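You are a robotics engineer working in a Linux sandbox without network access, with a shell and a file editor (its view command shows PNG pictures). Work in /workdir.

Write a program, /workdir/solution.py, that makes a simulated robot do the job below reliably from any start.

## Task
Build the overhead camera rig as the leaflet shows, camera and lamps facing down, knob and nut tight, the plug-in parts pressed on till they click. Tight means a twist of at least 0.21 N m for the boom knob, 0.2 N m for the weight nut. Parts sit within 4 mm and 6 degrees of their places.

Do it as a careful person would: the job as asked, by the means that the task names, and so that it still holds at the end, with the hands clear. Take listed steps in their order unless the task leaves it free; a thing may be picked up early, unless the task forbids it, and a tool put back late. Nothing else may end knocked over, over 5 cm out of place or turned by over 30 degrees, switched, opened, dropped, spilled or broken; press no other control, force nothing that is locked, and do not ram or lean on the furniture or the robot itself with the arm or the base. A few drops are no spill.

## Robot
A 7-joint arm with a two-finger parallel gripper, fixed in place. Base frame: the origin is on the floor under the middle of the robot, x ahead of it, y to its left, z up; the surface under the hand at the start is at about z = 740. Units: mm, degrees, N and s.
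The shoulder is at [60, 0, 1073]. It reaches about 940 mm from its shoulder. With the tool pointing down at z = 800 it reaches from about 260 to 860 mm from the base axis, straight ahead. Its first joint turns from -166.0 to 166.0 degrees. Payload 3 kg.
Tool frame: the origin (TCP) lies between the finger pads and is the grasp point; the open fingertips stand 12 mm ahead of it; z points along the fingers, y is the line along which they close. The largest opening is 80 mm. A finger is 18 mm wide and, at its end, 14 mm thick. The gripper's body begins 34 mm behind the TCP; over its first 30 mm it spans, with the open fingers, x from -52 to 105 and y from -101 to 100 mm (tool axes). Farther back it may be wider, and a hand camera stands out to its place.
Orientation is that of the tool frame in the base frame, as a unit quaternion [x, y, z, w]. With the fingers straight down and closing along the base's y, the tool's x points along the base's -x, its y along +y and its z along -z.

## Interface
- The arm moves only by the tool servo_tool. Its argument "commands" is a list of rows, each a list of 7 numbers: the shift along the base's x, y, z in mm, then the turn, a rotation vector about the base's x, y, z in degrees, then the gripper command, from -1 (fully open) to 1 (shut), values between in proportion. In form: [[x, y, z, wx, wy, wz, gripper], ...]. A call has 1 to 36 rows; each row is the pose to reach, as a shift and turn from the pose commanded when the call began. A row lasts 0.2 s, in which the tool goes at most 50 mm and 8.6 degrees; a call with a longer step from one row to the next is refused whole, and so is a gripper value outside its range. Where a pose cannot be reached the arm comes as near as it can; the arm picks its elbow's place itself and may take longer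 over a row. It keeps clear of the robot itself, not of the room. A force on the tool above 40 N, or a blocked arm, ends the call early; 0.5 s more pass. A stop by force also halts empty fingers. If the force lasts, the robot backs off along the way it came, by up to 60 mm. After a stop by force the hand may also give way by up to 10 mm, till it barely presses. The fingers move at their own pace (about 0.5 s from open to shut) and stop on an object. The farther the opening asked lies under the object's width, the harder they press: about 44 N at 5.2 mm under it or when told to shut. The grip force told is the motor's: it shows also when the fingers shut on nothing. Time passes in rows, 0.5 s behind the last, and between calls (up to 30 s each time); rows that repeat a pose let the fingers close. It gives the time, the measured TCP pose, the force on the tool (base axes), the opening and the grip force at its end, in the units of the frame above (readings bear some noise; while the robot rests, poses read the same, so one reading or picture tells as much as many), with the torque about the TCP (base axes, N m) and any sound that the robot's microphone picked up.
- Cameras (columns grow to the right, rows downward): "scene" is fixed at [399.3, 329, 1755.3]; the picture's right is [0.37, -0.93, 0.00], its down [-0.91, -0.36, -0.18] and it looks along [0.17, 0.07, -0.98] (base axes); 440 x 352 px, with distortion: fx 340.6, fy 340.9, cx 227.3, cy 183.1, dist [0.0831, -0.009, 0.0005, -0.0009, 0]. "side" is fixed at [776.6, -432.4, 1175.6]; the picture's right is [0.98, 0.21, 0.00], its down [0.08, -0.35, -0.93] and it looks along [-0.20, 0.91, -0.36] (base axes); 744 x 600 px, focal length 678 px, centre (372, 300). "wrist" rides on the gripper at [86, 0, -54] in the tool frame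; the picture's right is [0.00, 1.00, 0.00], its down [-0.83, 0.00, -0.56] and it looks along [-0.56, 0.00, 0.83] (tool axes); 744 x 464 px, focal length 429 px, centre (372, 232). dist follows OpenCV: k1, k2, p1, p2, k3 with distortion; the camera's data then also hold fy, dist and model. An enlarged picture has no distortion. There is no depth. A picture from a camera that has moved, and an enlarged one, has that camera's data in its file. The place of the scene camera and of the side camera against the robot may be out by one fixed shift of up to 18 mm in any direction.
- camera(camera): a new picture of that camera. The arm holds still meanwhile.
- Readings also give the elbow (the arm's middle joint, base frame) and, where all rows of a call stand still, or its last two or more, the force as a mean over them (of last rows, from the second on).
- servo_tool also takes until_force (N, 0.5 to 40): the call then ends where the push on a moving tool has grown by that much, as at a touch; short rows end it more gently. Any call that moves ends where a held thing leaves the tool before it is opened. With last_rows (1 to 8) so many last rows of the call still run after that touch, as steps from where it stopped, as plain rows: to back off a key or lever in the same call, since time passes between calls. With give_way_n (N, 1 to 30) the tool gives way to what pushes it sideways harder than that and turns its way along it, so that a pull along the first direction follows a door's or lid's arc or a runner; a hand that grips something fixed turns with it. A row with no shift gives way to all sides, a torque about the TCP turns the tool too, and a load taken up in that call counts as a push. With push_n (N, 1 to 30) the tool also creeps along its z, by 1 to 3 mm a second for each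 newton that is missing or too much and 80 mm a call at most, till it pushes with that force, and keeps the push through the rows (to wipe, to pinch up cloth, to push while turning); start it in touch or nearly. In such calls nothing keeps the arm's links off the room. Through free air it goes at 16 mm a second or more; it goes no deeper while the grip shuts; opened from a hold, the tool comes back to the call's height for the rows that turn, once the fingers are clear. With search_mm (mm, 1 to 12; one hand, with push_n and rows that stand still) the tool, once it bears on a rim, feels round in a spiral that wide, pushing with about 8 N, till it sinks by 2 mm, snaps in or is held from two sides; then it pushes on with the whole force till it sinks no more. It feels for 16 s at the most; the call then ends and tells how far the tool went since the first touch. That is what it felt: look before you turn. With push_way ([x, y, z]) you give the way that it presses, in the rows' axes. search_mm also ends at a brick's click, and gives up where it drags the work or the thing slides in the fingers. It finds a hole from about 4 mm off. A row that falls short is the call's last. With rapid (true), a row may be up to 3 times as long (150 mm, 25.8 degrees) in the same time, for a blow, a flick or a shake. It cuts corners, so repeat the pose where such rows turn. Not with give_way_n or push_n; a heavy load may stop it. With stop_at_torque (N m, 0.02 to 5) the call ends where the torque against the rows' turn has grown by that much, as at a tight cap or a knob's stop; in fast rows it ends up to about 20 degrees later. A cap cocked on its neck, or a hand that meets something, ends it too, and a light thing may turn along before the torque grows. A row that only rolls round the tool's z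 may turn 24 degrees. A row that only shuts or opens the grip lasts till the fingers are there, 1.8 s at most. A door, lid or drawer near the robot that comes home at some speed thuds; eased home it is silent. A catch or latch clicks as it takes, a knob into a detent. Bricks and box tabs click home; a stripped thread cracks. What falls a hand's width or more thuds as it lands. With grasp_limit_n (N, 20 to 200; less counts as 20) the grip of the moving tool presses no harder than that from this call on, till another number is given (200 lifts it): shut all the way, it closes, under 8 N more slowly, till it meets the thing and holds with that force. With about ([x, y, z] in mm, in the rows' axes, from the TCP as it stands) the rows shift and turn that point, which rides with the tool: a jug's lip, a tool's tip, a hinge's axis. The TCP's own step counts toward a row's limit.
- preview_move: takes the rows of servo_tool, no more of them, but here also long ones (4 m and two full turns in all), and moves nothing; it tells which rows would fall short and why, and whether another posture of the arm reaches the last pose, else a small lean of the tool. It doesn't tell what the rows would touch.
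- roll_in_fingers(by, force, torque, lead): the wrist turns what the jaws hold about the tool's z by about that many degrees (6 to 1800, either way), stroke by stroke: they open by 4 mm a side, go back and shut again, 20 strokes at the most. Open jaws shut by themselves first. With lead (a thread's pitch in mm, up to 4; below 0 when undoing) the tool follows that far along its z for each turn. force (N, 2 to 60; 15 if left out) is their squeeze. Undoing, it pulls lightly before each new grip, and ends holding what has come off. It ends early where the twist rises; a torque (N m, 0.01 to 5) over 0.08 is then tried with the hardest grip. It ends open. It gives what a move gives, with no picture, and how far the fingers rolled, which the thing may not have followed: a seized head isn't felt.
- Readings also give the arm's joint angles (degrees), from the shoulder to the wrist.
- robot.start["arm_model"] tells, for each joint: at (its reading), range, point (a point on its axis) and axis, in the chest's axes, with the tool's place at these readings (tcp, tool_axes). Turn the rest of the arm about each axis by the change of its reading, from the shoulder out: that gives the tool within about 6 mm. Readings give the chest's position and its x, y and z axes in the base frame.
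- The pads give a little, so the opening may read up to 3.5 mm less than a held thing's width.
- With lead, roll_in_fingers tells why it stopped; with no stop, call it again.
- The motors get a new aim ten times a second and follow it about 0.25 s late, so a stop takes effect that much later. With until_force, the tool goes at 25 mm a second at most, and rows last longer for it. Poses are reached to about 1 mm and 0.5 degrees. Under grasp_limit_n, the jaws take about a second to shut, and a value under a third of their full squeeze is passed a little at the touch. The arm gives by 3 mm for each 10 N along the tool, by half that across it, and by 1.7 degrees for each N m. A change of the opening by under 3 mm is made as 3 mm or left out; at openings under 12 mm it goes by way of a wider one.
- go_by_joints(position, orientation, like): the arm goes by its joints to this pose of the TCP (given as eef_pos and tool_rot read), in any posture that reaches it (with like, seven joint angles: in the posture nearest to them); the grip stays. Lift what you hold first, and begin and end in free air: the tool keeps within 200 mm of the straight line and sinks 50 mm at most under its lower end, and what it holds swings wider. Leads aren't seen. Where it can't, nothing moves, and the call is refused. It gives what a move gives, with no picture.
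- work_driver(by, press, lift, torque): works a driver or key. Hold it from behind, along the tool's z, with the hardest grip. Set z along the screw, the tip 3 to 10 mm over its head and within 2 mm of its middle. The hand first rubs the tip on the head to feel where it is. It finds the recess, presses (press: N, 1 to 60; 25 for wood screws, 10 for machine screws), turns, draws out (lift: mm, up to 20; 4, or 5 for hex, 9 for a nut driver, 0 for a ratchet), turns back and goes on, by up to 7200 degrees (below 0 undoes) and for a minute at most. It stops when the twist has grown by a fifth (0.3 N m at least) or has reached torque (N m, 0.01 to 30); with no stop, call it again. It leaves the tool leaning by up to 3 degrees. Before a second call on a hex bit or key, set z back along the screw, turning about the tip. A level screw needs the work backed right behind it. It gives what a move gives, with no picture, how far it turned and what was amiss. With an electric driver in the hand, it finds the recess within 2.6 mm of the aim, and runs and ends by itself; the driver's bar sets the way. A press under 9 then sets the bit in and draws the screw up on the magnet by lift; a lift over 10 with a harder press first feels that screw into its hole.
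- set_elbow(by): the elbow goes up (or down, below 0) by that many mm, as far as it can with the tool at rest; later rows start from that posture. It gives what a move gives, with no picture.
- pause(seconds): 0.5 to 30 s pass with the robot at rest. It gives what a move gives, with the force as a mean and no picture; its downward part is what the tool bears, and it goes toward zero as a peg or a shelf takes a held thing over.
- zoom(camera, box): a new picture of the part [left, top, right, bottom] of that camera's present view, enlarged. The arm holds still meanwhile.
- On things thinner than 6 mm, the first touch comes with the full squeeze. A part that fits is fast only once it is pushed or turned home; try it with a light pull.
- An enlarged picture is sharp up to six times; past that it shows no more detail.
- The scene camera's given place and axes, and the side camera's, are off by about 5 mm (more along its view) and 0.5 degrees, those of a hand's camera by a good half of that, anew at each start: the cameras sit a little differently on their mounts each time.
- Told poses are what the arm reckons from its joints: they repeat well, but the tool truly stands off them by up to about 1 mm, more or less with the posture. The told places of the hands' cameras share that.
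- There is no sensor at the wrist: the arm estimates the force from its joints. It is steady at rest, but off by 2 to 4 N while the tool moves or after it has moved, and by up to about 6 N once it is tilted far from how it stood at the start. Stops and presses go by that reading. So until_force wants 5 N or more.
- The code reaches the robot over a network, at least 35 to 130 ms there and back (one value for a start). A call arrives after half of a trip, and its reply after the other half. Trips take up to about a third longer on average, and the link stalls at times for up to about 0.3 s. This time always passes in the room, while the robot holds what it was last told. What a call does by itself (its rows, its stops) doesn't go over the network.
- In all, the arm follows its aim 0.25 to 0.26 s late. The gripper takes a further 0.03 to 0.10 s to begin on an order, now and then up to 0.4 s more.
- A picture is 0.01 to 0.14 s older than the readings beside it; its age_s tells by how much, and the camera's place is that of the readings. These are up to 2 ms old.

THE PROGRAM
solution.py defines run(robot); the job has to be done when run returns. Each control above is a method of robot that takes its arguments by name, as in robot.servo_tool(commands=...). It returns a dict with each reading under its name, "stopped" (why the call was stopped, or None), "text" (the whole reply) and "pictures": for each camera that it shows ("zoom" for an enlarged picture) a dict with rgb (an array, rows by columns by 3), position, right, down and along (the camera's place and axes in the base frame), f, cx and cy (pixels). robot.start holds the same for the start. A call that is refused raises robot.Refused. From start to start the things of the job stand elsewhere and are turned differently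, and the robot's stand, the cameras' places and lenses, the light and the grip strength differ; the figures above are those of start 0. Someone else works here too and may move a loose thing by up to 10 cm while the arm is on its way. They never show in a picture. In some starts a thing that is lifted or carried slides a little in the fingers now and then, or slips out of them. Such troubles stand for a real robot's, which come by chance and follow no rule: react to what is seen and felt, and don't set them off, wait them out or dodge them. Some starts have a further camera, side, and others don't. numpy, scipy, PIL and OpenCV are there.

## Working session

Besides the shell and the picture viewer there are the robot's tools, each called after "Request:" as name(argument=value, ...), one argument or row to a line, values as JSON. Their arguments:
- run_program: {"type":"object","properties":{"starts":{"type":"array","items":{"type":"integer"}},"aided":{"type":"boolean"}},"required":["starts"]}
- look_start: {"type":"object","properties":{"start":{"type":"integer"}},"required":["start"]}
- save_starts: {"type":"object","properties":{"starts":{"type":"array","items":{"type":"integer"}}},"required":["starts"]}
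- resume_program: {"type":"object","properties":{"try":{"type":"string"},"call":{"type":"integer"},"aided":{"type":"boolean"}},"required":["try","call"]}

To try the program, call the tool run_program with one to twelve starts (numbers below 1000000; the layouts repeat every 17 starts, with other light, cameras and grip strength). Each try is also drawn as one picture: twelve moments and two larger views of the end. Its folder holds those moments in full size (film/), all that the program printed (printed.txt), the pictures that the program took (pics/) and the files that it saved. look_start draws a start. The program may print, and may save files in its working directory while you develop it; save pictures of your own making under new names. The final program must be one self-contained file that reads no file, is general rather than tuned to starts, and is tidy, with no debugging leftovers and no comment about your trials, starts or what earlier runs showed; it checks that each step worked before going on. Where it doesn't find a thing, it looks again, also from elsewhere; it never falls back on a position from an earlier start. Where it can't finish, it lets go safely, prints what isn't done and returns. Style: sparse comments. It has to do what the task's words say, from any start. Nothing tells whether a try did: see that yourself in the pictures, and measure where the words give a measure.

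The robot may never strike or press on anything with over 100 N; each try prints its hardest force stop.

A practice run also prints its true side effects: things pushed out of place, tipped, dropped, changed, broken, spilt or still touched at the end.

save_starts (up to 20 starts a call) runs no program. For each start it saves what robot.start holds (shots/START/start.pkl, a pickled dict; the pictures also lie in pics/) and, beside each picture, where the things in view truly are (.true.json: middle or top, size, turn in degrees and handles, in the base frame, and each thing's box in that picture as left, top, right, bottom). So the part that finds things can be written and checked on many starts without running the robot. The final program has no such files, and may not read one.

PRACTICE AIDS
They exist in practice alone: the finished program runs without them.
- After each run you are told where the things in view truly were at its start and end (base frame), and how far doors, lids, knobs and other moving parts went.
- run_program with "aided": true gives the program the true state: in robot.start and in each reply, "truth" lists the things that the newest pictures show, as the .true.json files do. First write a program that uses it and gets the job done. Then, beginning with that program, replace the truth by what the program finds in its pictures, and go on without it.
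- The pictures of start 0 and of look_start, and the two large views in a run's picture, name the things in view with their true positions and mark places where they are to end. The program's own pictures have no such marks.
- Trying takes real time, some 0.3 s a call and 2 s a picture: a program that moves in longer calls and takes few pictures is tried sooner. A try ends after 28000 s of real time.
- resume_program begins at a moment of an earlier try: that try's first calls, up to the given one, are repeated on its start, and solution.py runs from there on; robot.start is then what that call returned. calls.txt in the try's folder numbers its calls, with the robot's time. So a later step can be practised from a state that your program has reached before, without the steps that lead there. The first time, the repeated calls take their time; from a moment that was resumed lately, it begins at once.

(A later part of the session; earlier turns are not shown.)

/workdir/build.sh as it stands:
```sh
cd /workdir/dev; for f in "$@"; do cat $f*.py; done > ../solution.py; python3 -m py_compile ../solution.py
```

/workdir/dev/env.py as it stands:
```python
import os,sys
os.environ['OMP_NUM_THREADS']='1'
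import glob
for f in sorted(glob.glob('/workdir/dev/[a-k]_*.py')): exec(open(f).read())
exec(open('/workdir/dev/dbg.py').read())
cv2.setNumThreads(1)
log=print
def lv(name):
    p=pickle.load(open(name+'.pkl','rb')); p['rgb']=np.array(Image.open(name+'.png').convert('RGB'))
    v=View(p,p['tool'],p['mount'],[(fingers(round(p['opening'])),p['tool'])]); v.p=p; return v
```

```bash
cd /workdir; cat lg.sh sm.sh; cat dev/show.py; ls runs | tail -12; sh lg.sh 69 'track|gauge|aim|examine|identify' 150 | tail -120
```

```text
d=$(ls -d runs/*_start$1 | tail -1); sed -e 's/np.float64(\([^)]*\))/\1/g' -e 's/  */ /g' $d/log.txt | grep -v -E "${2:-identify|calibration}" | cut -c1-${3:-130}
# notable log lines of a run: sh sm.sh RUN [max lines a start]
for d in runs/$1_start*; do echo "== $d $(tail -1 $d/log.txt)"; sed -e 's/np.float64(\([^)]*\))/\1/g' -e 's/  */ /g' $d/log.txt | grep -E 'TROUBLE|aside|gone|thud|crack|sank|Error|site|travel off|judge.*False' | grep -v 'reply.*twist' | cut -c1-100 | awk '{k=$2 $3 $4 $5} n[k]++<2' | head -${2:-9}; done
exec(open('/workdir/dev/env.py').read())
KINDS={k.name:k for k in kinds().values()}
def rv(s,n):
    d=sorted(glob.glob(f'/workdir/runs/*_start{s}'))[-1] if '/' not in str(s) else s
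    p=pickle.load(open(f'{d}/v{n:03d}.pkl','rb')); p['rgb']=np.array(Image.open(f'{d}/v{n:03d}.jpg').convert('RGB'))
    v=View(p,p['tool'],p['mount'],[(fingers(round(p['opening'])),p['tool'])]); v.p=p; v.dir=d
    v.parts=parts_list()
    for x,(T,b) in zip(v.parts,p['parts']): x.T,x.built=T,b
    v.load=p['load'] and (KINDS[p['load'][0]].shape,v.tool@inv(p['load'][1]))
    return v
def bench_of(v):
    B=Bench(740,np.zeros(3)); B.__dict__.update(pickle.load(open(v.dir+'/bench.pkl','rb'))); return B
chain=Chain(pickle.load(open('/workdir/shots/0/start.pkl','rb')))
if __name__=='__main__':
    ims=[]
    for a in sys.argv[3:]:
        s,ns=a.split(':')
        for n in ns.split(','):
            v=rv(s,int(n.strip('r'))); th=[x.item for x in v.parts if x.T is not None]; im=v.rgb.copy()
            if 'r' not in n:
                if v.load: im=draw(v,[v.load],col=(255,0,255),im=im); v.blinds.append(v.load)
                for t in th: im=draw(v,[t],[o for o in th if o is not t],im=im)
            cv2.putText(im,f'{s}:{n}',(4,22),0,0.8,(255,255,0),2); ims.append(im)
    tile(ims,int(sys.argv[1]),'/tmp/m.png',int(sys.argv[2]))
021_start56
022_start56
023_start68
023_start69
023_start70
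023_start71
023_start72
023_start74
023_start75
023_start77
023_start78
023_start79
36|8 calibration 9 [ 0.2 4.3 1.9 0. 0.1 -0. -3.8 2.4 -0.3] 0.4563529746524107
36|8 calibration 9 [-0.1 0.2 0.5 0. 0. 0. 0.1 0.1 -0.8] 0.4490093433126145
54|8 table 740.5 [-1.5 1.3 0.3] stopped in row 16: the force on the tool changed by as much as was asked; the commanded pose now lies on the row's lin
55|8 calibration 8 [-0. 0. 0.1 0. -0. 0. 0.1 0.1 -0.6] 0.4179206647256726
55|8 calibration 8 [ 0. 0. 0. 0. -0. 0. 0.1 0.1 -0.3] 0.4131132884433283
55|8 site 14.3 [718. -53.3 740.5] [-0.3 1. 0. ] 578.2871350461496 ['microphone']
108|10 grip base 18 17.9 41.8 [-0.3 1.3 0.7]
139|12 press 25 [-4. -0.2 25.4] [-0.6 -0.5 -0.2] 
144|13 aside microphone [598. 266.7 740.5] 0 [1.7, 1.7]
170|15 grip microphone 20 18.7 41.1 [0.5 1. 0.3]
188|17 press 5 [-2.9 -2. 5.2] [-0.7 -0.2 -0.1] 
192|18 fetch thick pole [(4.9, 45), (2.9, 45)] [ 3.8 0. 67.8]
213|20 grip thick pole 27 26.9 40.8 [2.3 1.7 1.6]
239|25 press 8 [ 0.6 -2. 9.7] [ 0.5 -1. 0.4] 
242|25 reply None snap
242|25 press 31 [-2.8 -1.1 19.4] [ 1.3 -1.4 -0.7] snap
253|28 judge thick pole 0.88 0.7 [-0.3 0.4 -0.1] 0.5 True
253|28 fetch thin pole [(0.0, 0), (0.0, 0)] [ 0. 0. 83.2]
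260|28 travel off [1.6 0.2] [53.7 41.3 -1.8 85.9 1.4 52.9 12.2] [53.9 41.3 -2.2 85.7 1.8 53. 12. ]
276|30 grip thin pole 23 22.2 41.1 [0.3 1.3 1. ]
303|35 press 8 [-0.4 -1.2 8.7] [0.3 0.2 2. ] 
308|35 reply None snap
308|35 press 31 [-1.8 -2.6 18.9] [ 1. -1.1 0.7] snap
317|38 judge thin pole 0.88 0.93 [ 0.2 -0.1 0.2] 0.4 True
317|38 fetch boom [(3.0, 15), (0.7, 15)] [-29.8 0. 20.5]
341|40 grip boom 20 19.5 41.2 [0.1 1.5 0.5]
375|45 press 8 [0.2 3.7 8.9] [0.1 0.3 0.4] 
384|48 judge boom 0.8 0.88 [-0.9 -0.3 -2.4] 3.0 True
384|48 aside boom knob [418. 346.7 740.5] 1 [2.2, 2.2]
384|48 TROUBLE there is no free way for the arm [ 752. -93. 1011.] 27.7 0.0
384|48 aside boom knob [418. 346.7 740.5] 1 [2.2, 2.2]
384|48 TROUBLE there is no free way for the arm [ 752. -93. 1011.] 27.7 0.0
384|48 aside boom knob [418. 346.7 740.5] 1 [2.5, 2.3]
420|50 grip boom knob 33 32.0 40.9 [ 0.8 0.8 -0.1]
447|52 press 5 [-2.9 -0.1 6.2] [ 0.5 0.2 -0.1] 
451|53 fetch boom knob [(0.0, 0), (0.0, 0)] [ 0. 0. 19.8]
468|55 grip boom knob 33 31.2 40.7 [ 0.3 1.1 -0.3]
491|60 press 8 [ 0.6 -1.8 8.8] [ 0.9 -0.3 8.2] 
564|60 roll None [ 0.9 0. 20.1] 1170.0
629|60 roll None [ 0.8 -0.1 16.9] 880.0
657|60 reply the twist at the wrist rose to the torque asked for None
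657|60 roll the twist at the wrist rose to the torque asked for [ 0.3 -0.4 16.4] 111.0
664|63 judge boom knob 0.87 0.85 [-0. -0.2 -0.2] 0.4 True
664|63 fetch counterweight [(1.9, 0), (1.3, 0)] [ 0. 0. 13.5]
692|65 grip counterweight 40 39.0 41.1 [-0.8 -0.4 0.4]
730|70 press 8 [0.8 2.4 9. ] [ 0.3 -0.6 -0.1] 
738|73 judge counterweight 0.82 0.96 [-0.2 -0.7 0.7] 0.2 True
738|73 fetch counterweight [(2.0, 0), (0.9, 0)] [ 0. 0. 13.5]
768|75 grip counterweight 40 39.4 41.4 [-0.8 0.6 0.7]
798|80 press 8 [-0.6 0.9 9.1] [ 0.4 -0.4 -0.1] 
807|83 judge counterweight 0.82 0.94 [-0.6 0.1 0.7] 0.6 True
807|83 fetch counterweight [(2.0, 0), (0.8, 0)] [ 0. 0. 13.5]
833|85 grip counterweight 40 39.0 41.2 [0.7 0.7 1. ]
859|90 press 8 [-0.9 -0.7 8.4] [ 0.7 -0.3 0.2] 
868|93 judge counterweight 0.81 0.98 [-0.8 0.1 0.4] 1.0 True
868|93 fetch weight nut [(0.3, 0), (0.0, 0)] [ 0. 0. 20.5]
899|95 grip weight nut 27 25.7 41.2 [0. 0.2 0.5]
927|100 press 8 [-0.9 0.8 9.9] [ 0.2 -0.6 7.4] 
994|100 roll None [ 0.5 -0.5 18.6] 940.0
1058|100 roll None [ 0.3 -0.8 15.7] 900.0
1128|100 roll None [ 0.7 -0.2 14.7] 900.0
1182|100 reply the twist at the wrist rose to the torque asked for None
1182|100 roll the twist at the wrist rose to the torque asked for [ 0.2 -0.5 15.9] 283.0
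1188|103 judge weight nut 0.81 0.86 [ 0.3 -0.1 0.1] 0.4 True
1188|103 fetch camera [(0.0, 0), (0.0, 0)] [ 0. 0. 42.]
1213|105 grip camera 43 42.5 41.2 [-0.9 1.1 1.5]
1240|110 press 8 [-4.2 1.8 9.7] [ 0.6 -0.1 0.4] 
1249|113 judge camera 0.74 0.91 [0.1 0.3 0.2] 1.1 True
1249|113 fetch battery [(0.0, 0), (1.2, 0)] [ 0. 0. 19.8]
1258|113 travel off [1.6 0.2] [ 34.7 28.2 0.3 120.4 -0.4 31.4 81.6] [ 34.5 28.2 0.5 120.6 -0.5 31.3 82. ]
1274|115 grip battery 24 23.0 40.5 [-1.1 1.5 1.3]
1299|120 press 8 [-2.1 -0.6 9.4] [ 0.8 -0.4 1.6] 
1304|120 reply None snap
1304|120 press 31 [-4.7 0.4 20.2] [1.7 0.3 0.1] snap
1314|123 judge battery 0.64 0.96 [0.3 0. 0.8] 1.5 True
1314|123 fetch lamp [(0.0, 0), (1.2, 0)] [ 0. 0. 28.3]
1338|125 grip lamp 40 38.6 40.4 [-1.1 0.5 2.4]
1371|130 press 8 [-2.1 0.9 8.9] [ 0.1 0.1 -0.3] 
1380|133 judge lamp 0.8 0.86 [-1. -0.1 1.6] 0.3 True
1380|133 fetch lamp [(1.1, 15), (1.4, 15)] [-1.5 0. 31.2]
1404|135 grip lamp 40 38.2 41.2 [-1.3 0.3 0.8]
1432|140 press 8 [1.4 0.5 8.1] [-0. -0. -0.7] 
1440|143 judge lamp 0.84 0.82 [-0.8 -0.4 -0.3] 0.1 True
1440|143 fetch microphone [(5.2, 45), (2.8, 45)] [ 7.5 0. 25.2]
1467|145 grip microphone 20 18.7 41.0 [-0.2 0.8 2.3]
1499|150 press 8 [ 1.1 -0.3 8.2] [ 0.4 -0.4 -0.1] 
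1502|150 reply None snap
1502|150 press 31 [ 0.8 0.2 17.8] [ 0.8 -0.4 -1.1] snap
1512|153 judge microphone 0.83 0.92 [ 0.1 -0.8 -0. ] 0.9 True
1512|153 fetch windshield [(3.3, 30), (1.5, 30)] [-3. 0. 18.1]
1537|155 reply stopped in row 3: the held thing left the tool; the commanded pose is now the measured one None
1537|155 grip windshield 28 24.2 2.9 [0.4 0.4 2.4]
1564|160 press 8 [ 0.6 -1.4 3.4] [ 0.2 -0.5 -5.2] 
1564|160 press 12 [ 0.6 -1.4 3.4] [ 0.2 -0.5 -5.2] 
1573|160 reply stopped in row 2: it sank and bears again, or is held from two sides; the commanded pose i None
1573|160 press 10 [-0.3 -0.8 7.4] [ 0.8 2.1 -10.6] 
1581|160 reply stopped in row 2: the held thing left the tool; the commanded pose is now the measured one None
1581|160 press 10 [0.2 0. 5.5] [ 1.7 1.7 -31.1] 
1586|160 TROUBLE the windshield does not go in [ 701. 8. 1032.] 25.4 0.1
1604|164 press 8 [-0.3 0.5 0.9] [-0.2 -0.1 -4.3] 
1604|164 press 12 [-0.3 0.5 0.9] [-0.2 -0.1 -4.3] 
1613|164 reply stopped in row 2: it sank and bears again, or is held from two sides; the commanded pose i None
1613|164 press 10 [ 1.3 -1. 6.4] [ 7.8 1.7 -47.8] 
1631|164 press 10 [ 0.1 -0.6 8.4] [ 9.8 4.5 -48.3] 
1637|164 reply None thud
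1637|164 TROUBLE the windshield does not go in [ 710. 14. 1029.] 25.4 0.0
1660|168 press 8 [ 0.1 -0.1 0.6] [ 0.3 -0.9 -4.3] 
1660|168 press 12 [ 0.1 -0.1 0.6] [ 0.3 -0.9 -4.3] 
1680|168 reply None thud
1680|168 press 10 [-1. -1.5 6.6] [ 6.2 0.6 -55.6] thud
1690|168 press 10 [-1.1 0.1 7.7] [ 6.3 3.1 -53.6] thud
1697|168 TROUBLE the windshield does not go in [ 705. 18. 1033.] 25.4 0.1
1716|169 press 5 [-1.1 -0.1 -1.3] [ 0.4 -0.8 -5.8] 
1719|170 TROUBLE the windshield is not where it was [546. 267. 820.] 38.2 0.1
1731|173 TROUBLE the hand can't get at the windshield [548. 189. 970.] 38.2 0.0
1731|173 TROUBLE the hand can't get at the windshield [548. 189. 970.] 38.2 0.0
1731|173 TROUBLE the hand can't get at the windshield [548. 189. 970.] 38.2 0.0
1731|173 TROUBLE the hand can't get at the windshield [548. 189. 970.] 38.2 0.0
1731|173 TROUBLE the hand can't get at the windshield [548. 189. 970.] 38.2 0.0
1741|174 END cpu 196
```

```bash
cd /workdir; for s in 68 72 74 79; do echo == $s; sh lg.sh $s 'track|aim|examine|identify' 150 | sed -n '/fetch windshield/,$p' | head -14; done; python3 dev/show.py 3 600 69:155r,156r,159r,160r,161r,164r
```

```text
== 68
1393|153 fetch windshield [(1.5, 0), (0.0, 0)] [ 0. 0. 14.9]
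1420|155 grip windshield 28 25.9 2.0 [-0. 0.4 1.4]
1420|156 gauge 0.66 0.85 [-3. 0.1 1.8] [ 0. -1. -0.]
1430|159 gauge 0.64 0.7 [-0.2 -0.1 0. ] [ 0.1 -0.4 0. ]
1432|160 gauge 0.56 0.69 [ 2.8 0.1 -2. ] [-0.1 -1.9 -0. ]
1450|160 reply None snap
1450|160 press 8 [ 2.5 -0.9 5.8] [ 0.6 0.1 -0.2] snap
1451|160 press 31 [ 2.4 -0.8 5.7] [ 0.6 0.1 -0.2] snap
1459|163 judge windshield 0.82 0.95 [0.1 0.1 0.2] 1.0 True
1470|165 judge camera 0.73 0.78 [ 0.3 0.9 -0.4] 0.6 True
1470|165 judge battery 0.58 0.91 [-0.2 -0.1 0.8] 1.5 True
1470|165 judge lamp 0.71 0.82 [-0.8 -1.1 1.2] 0.5 True
1470|165 judge lamp 0.66 0.8 [-1.6 -0.1 1.3] 0.5 True
1470|165 judge microphone 0.87 0.35 [0.2 0.3 0.7] 0.3 True
== 72
1405|144 fetch windshield [(7.8, 45), (2.9, 45)] [-4.5 0. 18.1]
1428|146 reply stopped in row 3: the held thing left the tool; the commanded pose is now the measured one None
1428|146 grip windshield 28 25.5 0.9 [ 0.8 -0.2 -0.1]
1428|147 gauge 0.47 0.55 [-10.7 0.4 9.2] [-0.1 -1.3 -0.2]
1443|150 gauge 0.83 0.89 [ 0.9 -0.8 0.1] [0.1 0.5 0.3]
1445|151 gauge 0.86 0.92 [ 0. -0.1 0. ] [0. 0. 0.]
1456|151 press 8 [-0.4 0.5 0.9] [-0.1 -0.2 -5. ] 
1456|151 press 12 [-0.4 0.5 0.9] [-0.1 -0.2 -5. ] 
1458|151 reply stopped in row 2: it sank and bears again, or is held from two sides; the commanded pose i snap
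1458|151 press 10 [-0.6 1.1 7. ] [ 0.3 -0.1 -18.2] snap
1460|151 press 31 [-0.2 0.1 1.6] [ 0.3 -0.1 -18.2] snap
1466|154 judge windshield 0.93 0.94 [-0.1 0.1 0.5] 0.7 True
1482|157 judge camera 0.63 0.76 [-0.3 -0. -0.4] 0.9 True
1482|157 judge battery 0.55 0.92 [-0.4 -0. 0.8] 1.4 True
== 74
1353|144 fetch windshield [(2.3, 15), (0.6, 15)] [-1.5 0. 16.5]
1378|146 grip windshield 28 25.8 1.5 [ 0.5 0.4 -0.6]
1378|147 gauge 0.6 0.78 [-1.9 0.2 0.6] [ 0. -2.6 -0.1]
1386|150 gauge 0.6 0.71 [-1.1 0. 2.1] [-0.1 -4.4 0.1]
1391|151 gauge 0.49 0.72 [ 3.1 0. -3.1] [ 0. 4.4 -0. ]
1405|151 reply None snap
1405|151 press 8 [3.5 1.2 2.6] [ 1. -0.1 -0.1] snap
1406|151 press 31 [4.3 0.8 2.4] [ 0.9 -0.1 0. ] snap
1414|154 judge windshield 0.86 0.95 [-0.1 0.2 0.9] 1.9 True
1426|157 judge camera 0.68 0.76 [-0.3 -0.3 -0.5] 0.5 True
1426|157 judge battery 0.54 0.91 [-0.3 0.4 0.7] 2.2 True
1426|157 judge lamp 0.66 0.82 [ 0. -0.6 0.1] 0.0 True
1426|157 judge lamp 0.68 0.79 [-0.6 -0.1 0.3] 0.2 True
1426|157 judge microphone 0.89 0.27 [0.9 0.1 0.4] 0.3 True
== 79
1551|171 fetch windshield [(1.5, 0), (0.0, 0)] [ 0. 0. 14.9]
1577|173 grip windshield 28 25.8 2.4 [ 1.1 -0.8 2.4]
1577|174 gauge 0.55 0.67 [-1.7 0.6 0.5] [-0. -1.5 -0. ]
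1582|175 reply stopped in row 7: the held thing left the tool; the commanded pose is now the measured one thud
1582|175 TROUBLE the arm was stopped: stopped in row 7: the held thing left the tool; the commanded pose is now the measured one [ 664. -336. 942.] 25
1596|178 gauge 0.39 0.45 [ 0.7 -0.2 0.1] [0. 0.1 0. ]
1598|179 gauge 0.35 0.46 [0.5 0.3 2. ] [ -0.1 -11.8 -0.1]
1609|179 press 8 [-1.2 0.8 0.5] [ 0.1 -0.2 -4.7] 
1609|179 press 12 [-1.2 0.8 0.5] [ 0.1 -0.2 -4.7] 
1627|179 press 10 [-1.2 0.9 6.7] [ 2.5 -1.6 -32.4] 
1647|179 press 10 [-0.3 1.8 7.8] [ 2.2 -1.3 -32.6] 
1652|179 TROUBLE the windshield does not go in [ 675. -191. 1012.] 25.6 0.1
1668|182 gauge 0.39 0.45 [0.3 0.2 0.1] [-0. -0.1 -0. ]
1671|183 gauge 0.41 0.47 [0.1 0.1 0. ] [-0. -0.1 -0. ]
```

View /tmp/m.png

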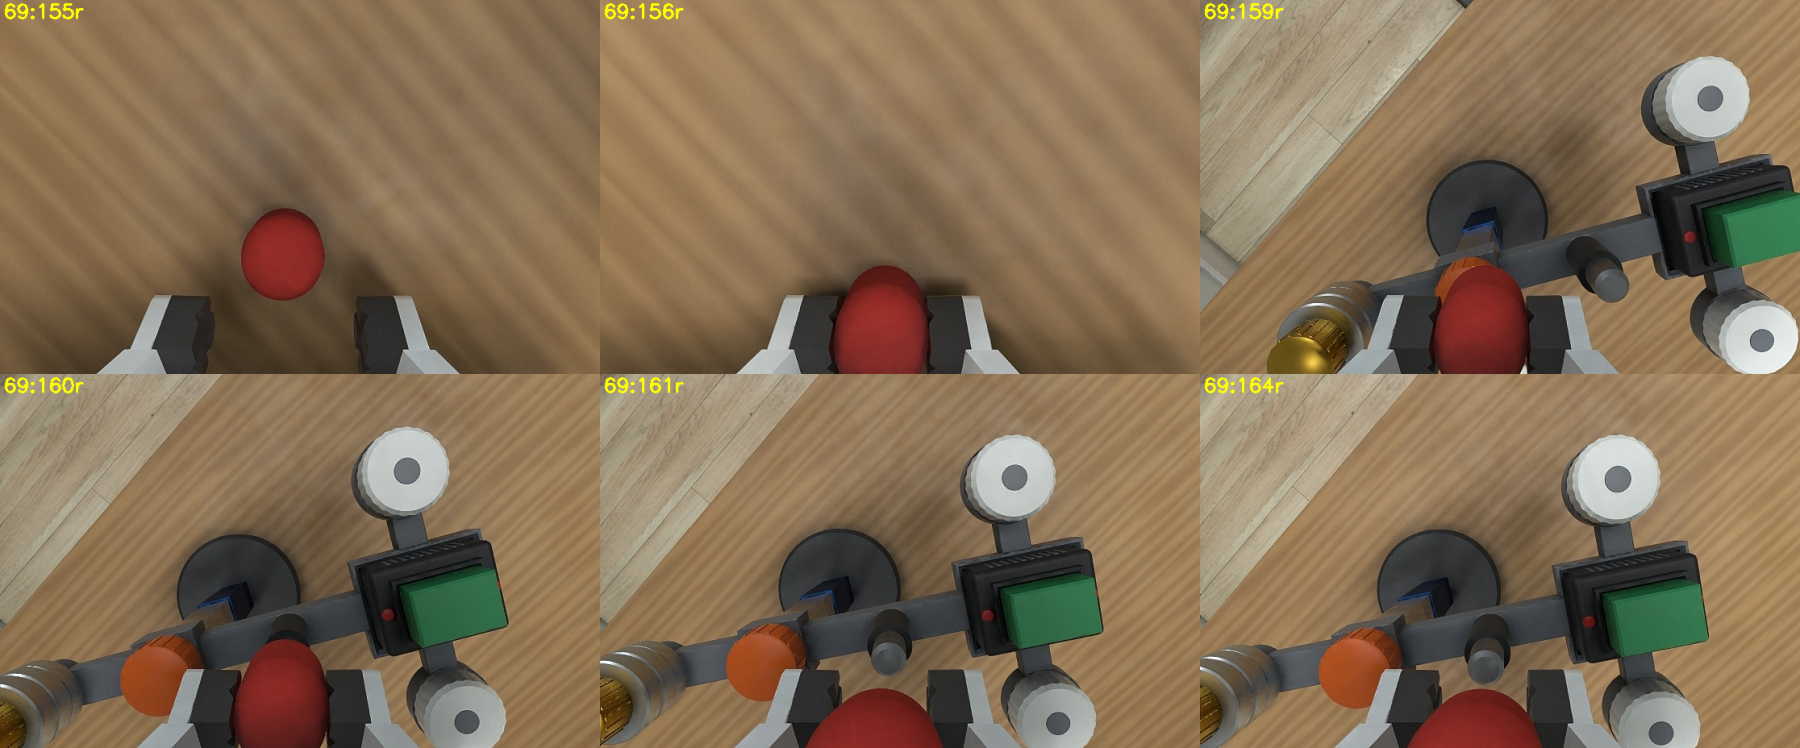

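```bash
cd /workdir; cat dev/resume.py; cat dev/x_torque.py; cat dev/sub.py dev/env.py; grep -n "camera" runs/023_start68/calls.txt | sed -n '152,158p' | cut -c1-200; head -3 runs/023_start68/calls.txt | cut -c1-200
```

```text
"""resume.py RUNDIR VIEW [extra.py]: solution.py that goes on from the state at that view; prints the call number"""
import sys,pickle,base64,glob,subprocess,zlib
d='/workdir/runs/'+sys.argv[1]; n=int(sys.argv[2])
p=pickle.load(open(f'{d}/v{n:03d}.pkl','rb')); b=pickle.load(open(f'{d}/bench.pkl','rb'))
st=pickle.load(open('/workdir/shots/0/start.pkl','rb')); p['model']=st['arm_model']; p['scene']={k:v for k,v in st['pictures']['scene'].items() if k!='rgb'}
subprocess.run('cd /workdir; sh build.sh a_ b_ c_ d_k e_ f_ g_ h_ i_ j_ k_ z_',shell=True)
s=open('/workdir/solution.py').read()+f'''
import base64, zlib
STATE = pickle.loads(zlib.decompress(base64.b64decode({base64.b64encode(zlib.compress(pickle.dumps((p,b))))!r})))
def survey(self):
    p, b = STATE; self.bench.__dict__.update(b); self.arm.mount = p["mount"]; self.charted = True
    for k, (x, (T, built)) in enumerate(zip(self.parts, p["parts"])):
        x.T, x.built = T, built; x.fast = x.fast or built
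        if "flags" in p: x.perched, x.fast, x.tumbled = p["flags"][k]
    self.site = self.base.T
    if p["load"]:
        self.carried = x = next(x for x in self.parts if x.kind.name == p["load"][0] and not x.built); x.misses = 1
        self.arm.load = Load(x.kind, p["load"][1], self.arm.opening); self.arm.grip = 1.0
Builder.survey = survey
_run2 = run
def run(robot):
    robot.start.setdefault("arm_model", STATE[0]["model"]); robot.start["pictures"].setdefault("scene", STATE[0]["scene"]); _run2(robot)
if STATE[0]["parts"][0][1]: Builder.choose_site = lambda self: None
'''+(open(sys.argv[3]).read() if len(sys.argv)>3 else '')
open('/workdir/solution.py','w').write(s)
print([l for l in open(d+'/calls.txt') if 'camera' in l][n-1])
def work(self):
    self.survey(); arm, part = self.arm, self.parts[4]
    def screw_down(part):
        spot = apply(part.T, 15.5 * Z); lowest = part.seat[2, 3] + 15.5
        for by, force, torque in [(720, 15, .3), (720, 30, .3)] + [(900, 30, .3)] * 4:
            arm.reach(pose(spot, turn(Z, rotvec(arm.tool[:3, :3] @ DOWN)[2]) @ DOWN), 5)
            r = arm.robot.roll_in_fingers(by=by, force=force, torque=torque, lead=PITCH); arm.note(r); arm.grip = 1 - arm.opening / 40
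            spot[2] = max(min(arm.tool[2, 3], lowest + THREAD), lowest); self.judge(part, [self.look()])
            log("roll", by, force, arm.tool[:3, 3] - part.seat[:3, 3], r["text"][-230:].replace("\n", " "))
            if arm.stopped: break
        for torque in (.3, .4, .5, .65, .8, 1.0, 1.3):
            r = arm.robot.roll_in_fingers(by=90, force=30, torque=torque, lead=PITCH); arm.note(r); arm.grip = 1 - arm.opening / 40
            v = [self.look()]; self.track(v, 16)
            log("roll", torque, r["ft_torque"], np.degrees(np.arctan2(self.base.T[1, 0], self.base.T[0, 0])).round(1), r["text"][-200:].replace("\n", " "))
        DEV['end'] = 1; arm.line(shifted(arm.tool, 60 * Z))
    self.screw_down = screw_down; arm.line(shifted(arm.tool, 60 * Z)); self.persist(part, self.advance, lambda: DEV.get('end'))
Builder.work = work
def sub(f,a,b):
    s=open('/workdir/dev/'+f).read(); assert s.count(a)==1,(f,s.count(a),a); open('/workdir/dev/'+f,'w').write(s.replace(a,b))
def cut(f,a,b,new):
    s=open('/workdir/dev/'+f).read(); i=s.index(a); j=s.index(b,i+1) if b else len(s); open('/workdir/dev/'+f,'w').write(s[:i]+new+s[j:])
import os,sys
os.environ['OMP_NUM_THREADS']='1'
import glob
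for f in sorted(glob.glob('/workdir/dev/[a-k]_*.py')): exec(open(f).read())
exec(open('/workdir/dev/dbg.py').read())
cv2.setNumThreads(1)
log=print
def lv(name):
    p=pickle.load(open(name+'.pkl','rb')); p['rgb']=np.array(Image.open(name+'.png').convert('RGB'))
    v=View(p,p['tool'],p['mount'],[(fingers(round(p['opening'])),p['tool'])]); v.p=p; return v
713:713 1392.0 s camera
715:715 1393.5 s camera
721:721 1406.9 s camera
726:726 1413.0 s camera
732:732 1420.5 s camera
734:734 1422.2 s camera
738:738 1428.9 s camera
1 1.8 s servo_tool
2 3.6 s servo_tool
3 5.3 s servo_tool
```

```bash
cd /workdir; sh lg.sh 70 'XXX' 170 | sed -n '/fetch counterweight/,$p' | grep -v -E 'examine|identify' | head -90
```

```text
566|54 fetch counterweight [(2.0, 0), (2.6, 0)] [ 0. 0. 13.5]
606|56 grip counterweight 40 37.9 35.8 [-2.2 -0.8 0.5]
606|57 gauge 0.81 0.87 [-0.8 -0.5 -0.1] [-0. -0. 0.]
608|58 TROUBLE there is no way to the seat of the counterweight [703. -3. 774.] 37.9 36.1
608|59 TROUBLE there is no way to the seat of the counterweight [703. -3. 774.] 37.9 36.1
608|60 TROUBLE there is no way to the seat of the counterweight [703. -3. 774.] 37.9 36.1
643|63 track 0.79 [0.9 0.5]
643|63 fetch counterweight [(2.4, 15), (1.3, 15)] [ 1.5 0. 16.3]
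669|65 grip counterweight 40 37.7 35.9 [-2.8 0.3 0.5]
669|66 gauge 0.81 0.87 [-0.2 -0.5 0.1] [ 0. -0.1 -0. ]
685|69 gauge 0.79 0.85 [-0.3 -0. 0.2] [-0. -0.1 0. ]
685|69 track 0.77 [0.7 0.7]
685|69 aim 0.7 [0. 0.1 0.2] [-0.1 -0.1 0.3]
687|70 gauge 0.8 0.86 [ 0. 0. -0.] [ 0. 0. -0.]
702|70 press 8 [-2.3 0.4 8.7] [-0.1 0.2 -0.3] 
712|73 track 0.66 [0.3 0.2]
712|73 aim 0.74 [-0.1 0.2 -0.1] [-0.1 -0.1 -0.1]
712|73 judge counterweight 0.84 0.96 [-0. 0.7 0.7] 0.1 True
712|73 fetch counterweight [(2.0, 0), (2.5, 0)] [ 0. 0. 13.5]
742|75 grip counterweight 40 39.3 35.9 [-3. -1.8 2.7]
742|76 gauge 0.81 0.87 [ 0.7 -0.5 0.3] [ 0.1 0.2 -0. ]
760|79 gauge 0.83 0.89 [-0.3 -0. 0.2] [ 0.1 -0.1 -0. ]
760|79 track 0.85 [1.6 0.2]
760|79 aim 0.73 [ 0.3 0.2 -0. ] [-0.1 0. -0.6]
766|80 gauge 0.84 0.9 [-0.1 0. 0.1] [ 0. -0.1 -0. ]
775|80 press 8 [-4.2 1. 9.4] [-0.1 0.2 28.4] 
793|80 press 12 [-3.2 2. 12.7] [-1.4 -0.4 -0.8] 
802|83 track 0.66 [0.6 0.1]
802|83 aim 0.72 [ 0. 0.2 -0.4] [-0.1 0. -0.3]
802|83 judge counterweight 0.77 0.97 [ 0.4 -0.5 0.6] 0.3 True
802|83 fetch counterweight [(1.6, 0), (2.3, 0)] [ 0. 0. 14.9]
838|85 grip counterweight 40 39.1 36.1 [-0.5 -1.3 2.3]
838|86 gauge 0.81 0.87 [-0. -0.5 -0. ] [-0. 0.1 0. ]
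856|87 travel off [1.5 0.4] [-112.7 29.4 102.1 132.6 -33.9 59.3 -170.4] [-114.5 25.8 103. 132.9 -30. 57.3 -173. ]
859|89 gauge 0.83 0.89 [-0.1 -0. 0.1] [-0.1 -0. -0. ]
859|89 track 0.84 [0.4 0.3]
859|89 aim 0.78 [ 0.2 0. -0.6] [-0. 0. -0.]
863|90 gauge 0.84 0.9 [-0.1 -0. 0.1] [-0.1 -0.1 0. ]
868|90 press 8 [-5.3 0.4 8.1] [-0.1 0.4 20.8] 
882|90 press 12 [-4.8 0.2 13.6] [-1.2 0.5 0.3] 
890|93 track 0.66 [0.1 0.1]
890|93 aim 0.72 [ 0.4 -0.2 -0. ] [ 0.1 0.1 -0. ]
890|93 judge counterweight 0.78 0.95 [ 0.2 -0.1 0.5] 0.4 True
890|93 fetch weight nut [(0.0, 0), (1.9, 0)] [ 0. 0. 20.5]
924|95 grip weight nut 27 25.9 35.5 [-1.7 -2.3 2.4]
924|96 gauge 0.8 0.86 [-0. -0.3 -0.2] [ 0. -0.5 0. ]
943|99 gauge 0.84 0.9 [ 0. 0. -0.] [-0. -0.2 -0. ]
943|99 track 0.85 [0.2 0.1]
943|99 aim 0.73 [ 0.2 -0.1 -0.3] [0. 0. 0.3]
947|100 gauge 0.84 0.9 [-0. -0. 0.] [-0. -0.1 -0. ]
955|100 press 8 [-3. 0.6 9.6] [ 0.4 0. 11.3] 
959|100 press 12 [-1.5 0.9 14. ] [ 0.8 -0.1 10.9] 
974|100 press 10 [ 3.1 3.2 11.3] [-13.3 -1.7 6.7] 
990|100 press 10 [-0.7 1.9 11.2] [-21.5 -3.6 6.8] 
992|100 TROUBLE the weight nut does not go in [ 545. -130. 997.] 25.8 35.6
995|101 reply stopped in row 4: the held thing left the tool; the commanded pose is now the measured one None
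995|101 TROUBLE the weight nut slipped out of the fingers [ 547. -131. 1049.] 0.0 22.0
1000|104 track 0.24 [2. 2.1]
1000|104 aim 0.6 [ 0. -0.2 0.1] [-0. -0. 2.8]
1000|104 judge weight nut 0.24 0.0 [ 2.4 -2.8 23. ] 1.1 False
1032|107 track 0.22 [4.8 1. ]
1032|107 aim 0.67 [ 0.7 -0.1 -0.7] [-0.1 0.1 3.3]
1032|107 judge weight nut 0.21 0.0 [ 0.2 -2.2 6.9] 0.9 False
1054|110 track 0.14 [3.5 5.5]
1073|115 track 0.17 [3.1 5.9]
1073|115 track 0.69 [ 0.6 36.8]
1100|118 track 0.71 [0.1 0. ]
1117|121 track 0.71 [0. 0.]
1140|124 track 0.84 [0.4 0.1]
1159|129 track 0.73 [0.3 0.1]
1176|132 track 0.72 [0.1 0. ]
1193|135 track 0.72 [0. 0.]
1206|136 END cpu 162
```

```bash
cd /workdir; python3 dev/show.py 3 600 70:97,100,101,103,115,124; cat runs/023_start70/printed.txt | tail -30 | cut -c1-250
```

```text
Stopped: the weight nut is not to be seen.
Not done: weight nut, camera, battery, lamp, lamp, microphone, windshield
```

View /tmp/m.png

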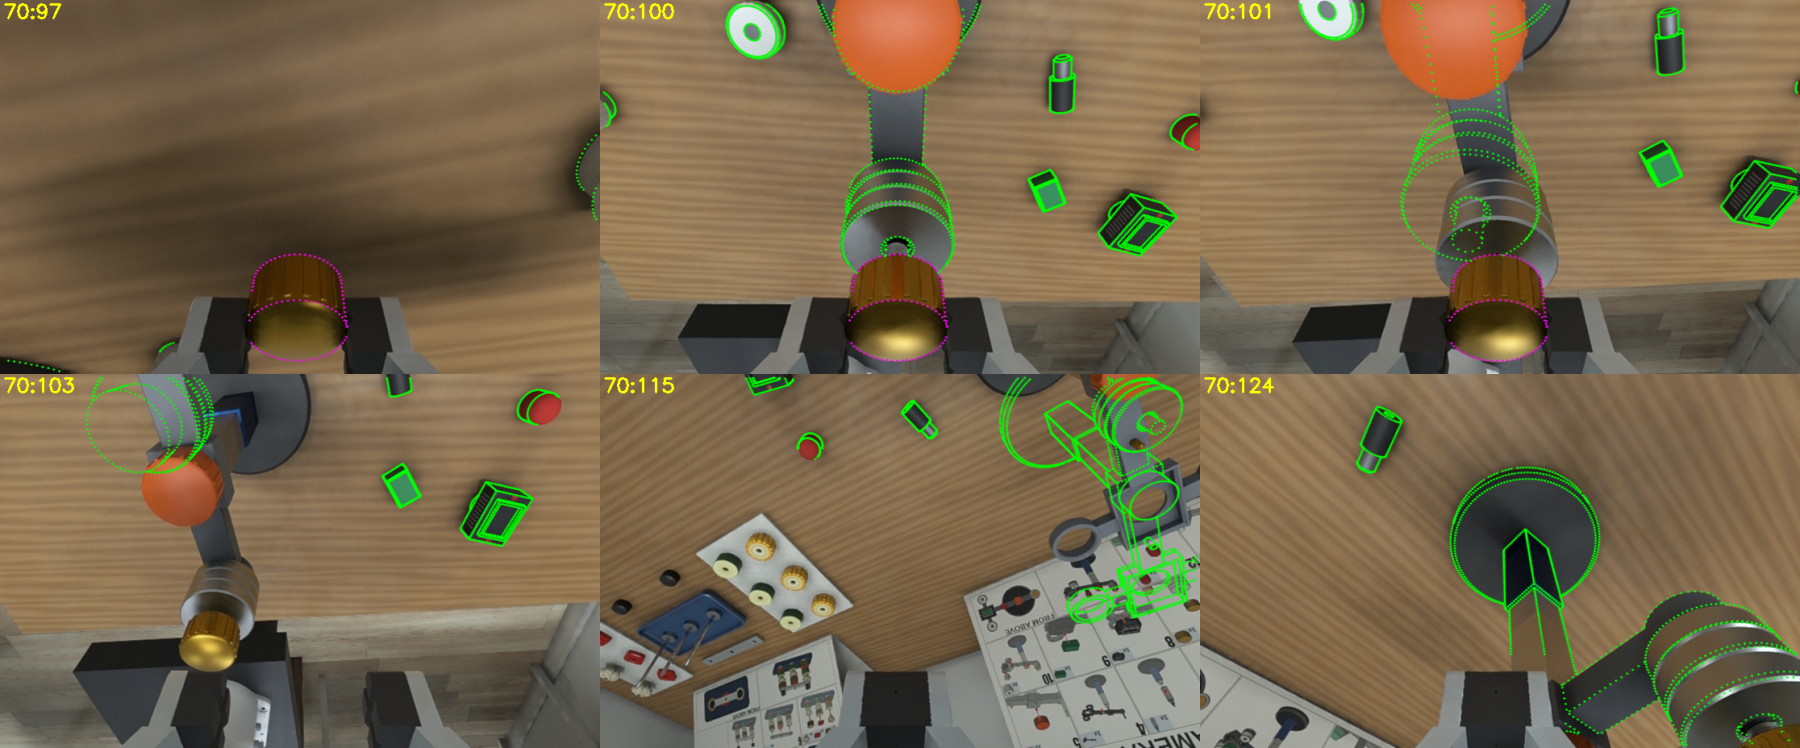

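```bash
cd /workdir; for d in runs/02[0-3]_start* runs/01[5-9]_start*; do [ -f $d/log.txt ] && awk -v d=$d '/ grip /{k=$3" "$4} / press 8 /{p8=$0} / press 12 /{print d, k; print "    " p8; print "    " $0} / press 10 /{print "    " $0}' $d/log.txt | sed 's/  */ /g' | cut -c1-90; done | grep -v '^$' | head -130
```

```text
 334|44 press 10 [-2. -1.3 11.6] [1.1 1.4 0.6] 
runs/023_start69 windshield 28
 1564|160 press 8 [ 0.6 -1.4 3.4] [ 0.2 -0.5 -5.2] 
 1564|160 press 12 [ 0.6 -1.4 3.4] [ 0.2 -0.5 -5.2] 
 1573|160 press 10 [-0.3 -0.8 7.4] [ 0.8 2.1 -10.6] 
 1581|160 press 10 [0.2 0. 5.5] [ 1.7 1.7 -31.1] 
runs/023_start69 windshield 28
 1604|164 press 8 [-0.3 0.5 0.9] [-0.2 -0.1 -4.3] 
 1604|164 press 12 [-0.3 0.5 0.9] [-0.2 -0.1 -4.3] 
 1613|164 press 10 [ 1.3 -1. 6.4] [ 7.8 1.7 -47.8] 
 1631|164 press 10 [ 0.1 -0.6 8.4] [ 9.8 4.5 -48.3] 
runs/023_start69 windshield 28
 1660|168 press 8 [ 0.1 -0.1 0.6] [ 0.3 -0.9 -4.3] 
 1660|168 press 12 [ 0.1 -0.1 0.6] [ 0.3 -0.9 -4.3] 
 1680|168 press 10 [-1. -1.5 6.6] [ 6.2 0.6 -55.6] thud
 1690|168 press 10 [-1.1 0.1 7.7] [ 6.3 3.1 -53.6] thud
runs/023_start70 boom knob
 378|51 press 8 [ 0.1 -1.3 8.3] [ 0.4 -0.5 12.8] 
 382|51 press 12 [-0.9 -1.9 13.6] [ 0.8 -0.4 12.6] 
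 397|51 press 10 [-2.3 -0.2 11.2] [-1.7 1.3 7. ] 
runs/023_start70 counterweight 40
 775|80 press 8 [-4.2 1. 9.4] [-0.1 0.2 28.4] 
 793|80 press 12 [-3.2 2. 12.7] [-1.4 -0.4 -0.8] 
runs/023_start70 counterweight 40
 868|90 press 8 [-5.3 0.4 8.1] [-0.1 0.4 20.8] 
 882|90 press 12 [-4.8 0.2 13.6] [-1.2 0.5 0.3] 
runs/023_start70 weight nut
 955|100 press 8 [-3. 0.6 9.6] [ 0.4 0. 11.3] 
 959|100 press 12 [-1.5 0.9 14. ] [ 0.8 -0.1 10.9] 
 974|100 press 10 [ 3.1 3.2 11.3] [-13.3 -1.7 6.7] 
 990|100 press 10 [-0.7 1.9 11.2] [-21.5 -3.6 6.8] 
runs/023_start72 thin pole
 189|26 press 8 [-2.5 -0.6 9.2] [ 0.1 -0. 18.7] 
 198|26 press 12 [-2.9 0.8 12.5] [-0.3 -0.6 1.8] 
runs/023_start72 boom 32
 258|36 press 8 [-2.9 1.2 8.6] [ 0.8 0.9 17.3] 
 262|36 press 12 [-2.7 2. 12.8] [ 0.4 1.2 16.9] 
 272|36 press 10 [-2.7 0.6 11.8] [0.3 1.5 0.2] 
runs/023_start72 windshield 28
 1456|151 press 8 [-0.4 0.5 0.9] [-0.1 -0.2 -5. ] 
 1456|151 press 12 [-0.4 0.5 0.9] [-0.1 -0.2 -5. ] 
 1458|151 press 10 [-0.6 1.1 7. ] [ 0.3 -0.1 -18.2] snap
runs/023_start74 battery 24
 1127|111 press 8 [1.4 1.6 9.7] [ 0.8 -0.3 2.5] 
 1130|111 press 12 [ 0.7 1.7 12.7] [ 0.9 -0.3 2.4] 
runs/023_start78 thick pole
 208|29 press 8 [-2.3 1.2 8.5] [ 0.1 0.1 21.1] 
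 210|29 press 12 [-3.2 1.4 13.2] [ 0.1 -0.1 20.8] 
 217|29 press 10 [-3. 2. 10.2] [-0.1 0.2 2.1] 
runs/023_start78 boom 32
 348|49 press 8 [ 0.7 -1.2 9. ] [-0.2 0. 11. ] 
 350|49 press 12 [-0.7 -0.6 13. ] [-0.2 0. 10.7] 
 372|49 press 10 [-0.7 2.2 11.1] [-3.3 1.8 7.1] 
 392|49 press 10 [-3.3 -1.1 10.3] [-2.9 3.4 2.2] 
runs/023_start79 boom knob
 321|46 press 8 [-3. 1.9 8.4] [ 0.5 -0.1 11.5] 
 329|46 press 12 [-2.8 1.2 12.1] [-0.5 0.3 7.2] 
runs/023_start79 counterweight 40
 936|103 press 8 [-0.1 -4.8 8.5] [ 0. -1.1 8.7] 
 941|103 press 12 [-2.5 -2.1 12.5] [-0.4 -1.7 -0.1] 
runs/023_start79 windshield 28
 1609|179 press 8 [-1.2 0.8 0.5] [ 0.1 -0.2 -4.7] 
 1609|179 press 12 [-1.2 0.8 0.5] [ 0.1 -0.2 -4.7] 
 1627|179 press 10 [-1.2 0.9 6.7] [ 2.5 -1.6 -32.4] 
 1647|179 press 10 [-0.3 1.8 7.8] [ 2.2 -1.3 -32.6] 
runs/023_start79 windshield 28
 1682|183 press 8 [0.8 0.2 1.2] [ 0.3 -0.4 -4.6] 
 1682|183 press 12 [0.8 0.2 1.2] [ 0.3 -0.4 -4.6] 
 1700|183 press 10 [-0.3 0.1 7.7] [ 2.6 -0.6 -32.6] 
 1720|183 press 10 [-0.2 0.5 8.7] [ 5.4 2.5 -32.5] 
runs/023_start79 windshield 28
 1835|200 press 8 [-0.7 0.5 8.1] [ 0.6 0.1 14.9] 
 1840|200 press 12 [-0.2 2.7 12.3] [ 0.7 0.4 13.1] 
 1856|200 press 10 [-0.2 -1.9 8.8] [ 1.6 -3.9 -3.8] snap
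 371|21 press 10 [-3.6 -0. 12.3] [-0.1 -4.4 16.8] 
 540|25 press 10 [-1. 0.3 11. ] [-1.5 -3.6 12. ] 
 709|29 press 10 [1.6 1.2 7. ] [ -1.1 11.7 -16.1] 
```

```bash
cd /workdir; for s in 71 75 77 78; do echo == $s; sh lg.sh $s 'track|gauge|aim|examine|identify|calib|table' 130 | awk '{k=$2 $3 $4 $5} n[k]++<3' | tail -14; done; cat dev/t12.py
```

```text
== 71
59|9 site 6.1 [ 624.7 -245.9 740.1] [-1. 0.1 0. ] 0.0 []
59|9 fetch thick pole [(3.5, 30), (4.9, 60)] [ 3.8 0. 67.8]
118|11 grip thick pole 27 26.9 36.6 [-0.7 -1.9 1.6]
121|13 reply stopped in row 6: the held thing left the tool; the commanded pose is now the measured one None
121|13 TROUBLE the thick pole slipped out of the fingers [ 744. -159. 897.] 0.0 22.7
142|15 TROUBLE the hand can't get at the thick pole [ 693. -214. 964.] 38.8 0.1
142|15 TROUBLE the hand can't get at the thick pole [ 693. -214. 964.] 38.8 0.1
142|15 TROUBLE the hand can't get at the thick pole [ 693. -214. 964.] 38.8 0.1
159|16 END cpu 48
== 75
202|21 press 8 [-1.9 -0.2 8.8] [-0. 0.5 0.2] 
205|21 reply None snap
205|21 press 31 [-8.1 -1.7 22.8] [-0.4 1.1 -1.1] snap
217|24 judge thick pole 0.92 0.54 [ 0.2 0. -0.1] 3.3 True
217|24 fetch thin pole [(0.0, 0), (0.0, 0)] [ 0. 0. 83.2]
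253|26 grip thin pole 23 22.4 42.0 [-0.8 -1.3 1.1]
279|31 press 8 [-3. -0.1 9.6] [0.7 0.5 1.9] 
282|31 reply None snap
282|31 press 31 [-4.8 0.6 15.7] [0.2 0.6 0.9] snap
291|34 judge thin pole 0.89 0.96 [0. 0. 0.6] 0.3 True
291|34 TROUBLE the hand can't get at the boom [629. 296. 995.] 31.4 0.0
291|34 TROUBLE the hand can't get at the boom [629. 296. 995.] 31.4 0.0
291|34 TROUBLE the hand can't get at the boom [629. 296. 995.] 31.4 0.0
304|35 END cpu 69
== 77
781|97 press 5 [-1.1 -0.3 6.1] [ 1. -0.1 0.8] 
814|102 press 5 [-0.5 1.8 5.2] [ 0.7 -0.2 1. ] 
847|107 press 5 [-1.8 -0.6 6. ] [ 0.7 -0.4 0.8] 
869|110 grip camera 43 43.2 41.8 [-1.6 0. -0.6]
881|112 press 5 [2.5 2.3 5.2] [ 0.5 -0.1 1.1] 
916|117 press 5 [ 0.7 -0.1 6. ] [ 0.8 -0.8 1.3] 
948|122 press 5 [-1.1 -0.4 7. ] [ 0.2 -0.1 0.8] 
982|127 press 5 [-1.2 1.2 6.2] [ 0.8 -0.7 1.4] 
1019|132 press 5 [-0.4 -1.5 7.2] [0.9 0.2 1.5] 
1053|137 press 5 [-1.2 2.3 6.8] [0.4 0. 1.1] 
1087|142 press 5 [-0.8 -1.8 7.2] [-0.1 -0.1 1. ] 
1121|147 press 5 [1.1 1.3 5.3] [0.6 0.6 1.5] 
1152|152 press 5 [-1.2 1.2 5.2] [ 0.4 -0.4 0.9] 
1165|154 END cpu 182
== 78
283|39 reply None snap
283|39 press 31 [-5. 0.3 18.7] [-0.3 0.1 0.7] snap
292|42 judge thin pole 0.84 0.98 [ 0. -0. 0.5] 0.3 True
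292|42 fetch boom [(1.7, 0), (0.0, 0)] [ 0. 0. 14.9]
315|44 grip boom 32 31.8 31.5 [ 2.2 -1.2 -2.1]
348|49 press 8 [ 0.7 -1.2 9. ] [-0.2 0. 11. ] 
350|49 press 12 [-0.7 -0.6 13. ] [-0.2 0. 10.7] 
372|49 press 10 [-0.7 2.2 11.1] [-3.3 1.8 7.1] 
392|49 press 10 [-3.3 -1.1 10.3] [-2.9 3.4 2.2] 
402|52 judge boom 0.81 0.91 [ 1.3 -0.7 -0.5] 2.9 True
402|52 TROUBLE the hand can't get at the boom knob [ 552. -198. 1010.] 39.8 0.1
402|52 TROUBLE the hand can't get at the boom knob [ 552. -198. 1010.] 39.8 0.1
402|52 TROUBLE the hand can't get at the boom knob [ 552. -198. 1010.] 39.8 0.1
441|53 END cpu 116
__name__='x'; exec(open('/workdir/dev/t11.py').read())
def why(s,idx,k=0,n=14):
    B,parts=world(s); parts[0].T=parts[0].T@pose(R=turn(Z,90*k)); parts[0].built=True
    for p in parts[1:idx]: p.T=p.seat; p.built=True
    p=parts[idx]; a=Stand(chain,B,p.kind,[p.T],[x.item for x in parts if x is not p])
    H,W,C,Bg=holds(p.kind); r=a.rough_costs(); least=C+r.min(axis=0); seen=set(); rows=[]
    for i in np.argsort(least):
        if least[i]==np.inf: break
        for j in range(len(a.poses)):
            if (Bg[i],j) in seen or r[j,i]==np.inf: continue
            seen.add((Bg[i],j)); T=a.poses[j]@H[i]; q,st=chain.posture(T)
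            if st>25: continue
            balls=chain.forward(q)[1]; R=a.room; h=hand(int(W[i]+8))
            P=apply(inv(T),R.points); out=np.maximum(h.lo-P[:,None],P[:,None]-h.hi).clip(0); D=np.linalg.norm(out,axis=2)-h.margins-R.extra[:,None]; pi,bi=np.unravel_index(D.argmin(),D.shape)
            ball=(R.tree.query(balls[:,:3])[0]-balls[:,3]-10)
            rows.append((min(D.min(),ball.min(),11-st),f"lean{lean(-T[:3,2]):.0f} w{W[i]} z{T[2,3]-740:.0f} strain{st:.0f} hand{D.min():.0f}(box{bi} at {R.points[pi].round()}) ball{ball.min():.0f}#{ball.argmin()} own{h.spare(apply(inv(H[i]),p.kind.shape.cloud)):.1f} st={a.stance(a.poses[j],Load(p.kind,H[i],W[i])) is not None} rank{len({b for b,_ in seen})}"))
    print(s,p.kind.name,p.T[:3,3].round(),len(H),len(rows))
    for r in sorted(rows,reverse=True)[:n]: print('  ',r[1])
why(34,3,n=4); why(34,9,n=4); why(36,10,n=4); why(36,13,3,n=3); why(38,14,n=3)
```

```bash
cd /workdir; ls runs/023_start75 | grep -v '^v' ; ls runs/023_start75/film | head -30; cat dev/lay.py
```

```text
bench.pkl
calls.txt
film
film.png
log.txt
pics
printed.txt
solution.py
00_0s.png
01_17s.png
02_28s.png
03_52s.png
04_103s.png
05_122s.png
06_139s.png
07_165s.png
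08_199s.png
09_238s.png
10_265s.png
11_305s.png
import json,glob,pickle,numpy as np
import cv2
from PIL import Image
ims=[]
allt={}
for s in range(17):
    T={}
    for f in sorted(glob.glob(f'shots/{s}/pics/*.true.json')):
        for t in json.load(open(f))['things']:
            T[(t['name'],tuple(t['centre']))]=t
    allt[s]=list(T.values())
    d=pickle.load(open(f'shots/{s}/start.pkl','rb'))
    im=np.full((440,440,3),255,np.uint8)
    def px(p): return (int(220-p[1]*0.22),int(300-p[0]*0.22))
    base=[t for t in T.values() if t['name']=='rig base'][0]
    c=np.array(base['centre'][:2])
    def px(p): return (int(220-(p[1]-c[1])*0.5),int(220-(p[0]-c[0])*0.5))
    for r in (300,500,798): cv2.circle(im,px((60,0)),int(r*.5),(200,200,200),1)
    for t in T.values():
        a=np.radians(t['yaw']); sx,sy,sz=t['size']
        if t['tilt']>60: sx=sz
        u=np.array([np.cos(a),np.sin(a)]);v=np.array([-u[1],u[0]]);p=np.array(t['centre'][:2])
        col={'rig base':(0,0,0),'boom arm':(100,100,100),'thick pole':(0,0,255),'thin pole':(0,200,255),'boom knob':(255,128,0),'foam windshield':(255,0,0),'plug-in microphone':(255,0,255),'camera battery':(0,180,0)}.get(t['name'],(150,150,0))
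        cv2.polylines(im,[np.array([px(p+i*u*sx/2+j*v*sy/2) for i,j in((1,1),(1,-1),(-1,-1),(-1,1))])],True,col,2)
        if t['tilt']>60 or t['name']=='boom arm': cv2.line(im,px(p),px(p+u*sx*.7),col,1)
    cv2.putText(im,f"{s} r={np.hypot(c[0]-60,c[1]):.0f} az={np.degrees(np.arctan2(c[1],c[0]-60)):.0f} yaw {base['yaw']:.0f}",(5,20),0,.6,(0,0,0),2)
    ims.append(im)
    print(s,[ (t['name'],t['centre'],t['size'],t['yaw']) for t in T.values() if t['name'] not in('rig base','boom arm','counterweight','small camera','puck lamp','thick pole','thin pole','boom knob','weight nut','camera battery','plug-in microphone','foam windshield')][:1], len(T))
pickle.dump(allt,open('dev/layouts.pkl','wb'))
ims.append(ims[0]*0+255)
M=np.vstack([np.hstack(ims[i*6:i*6+6]) for i in range(3)])
Image.fromarray(M).resize((1980,990)).save('pics/lay.png')
```

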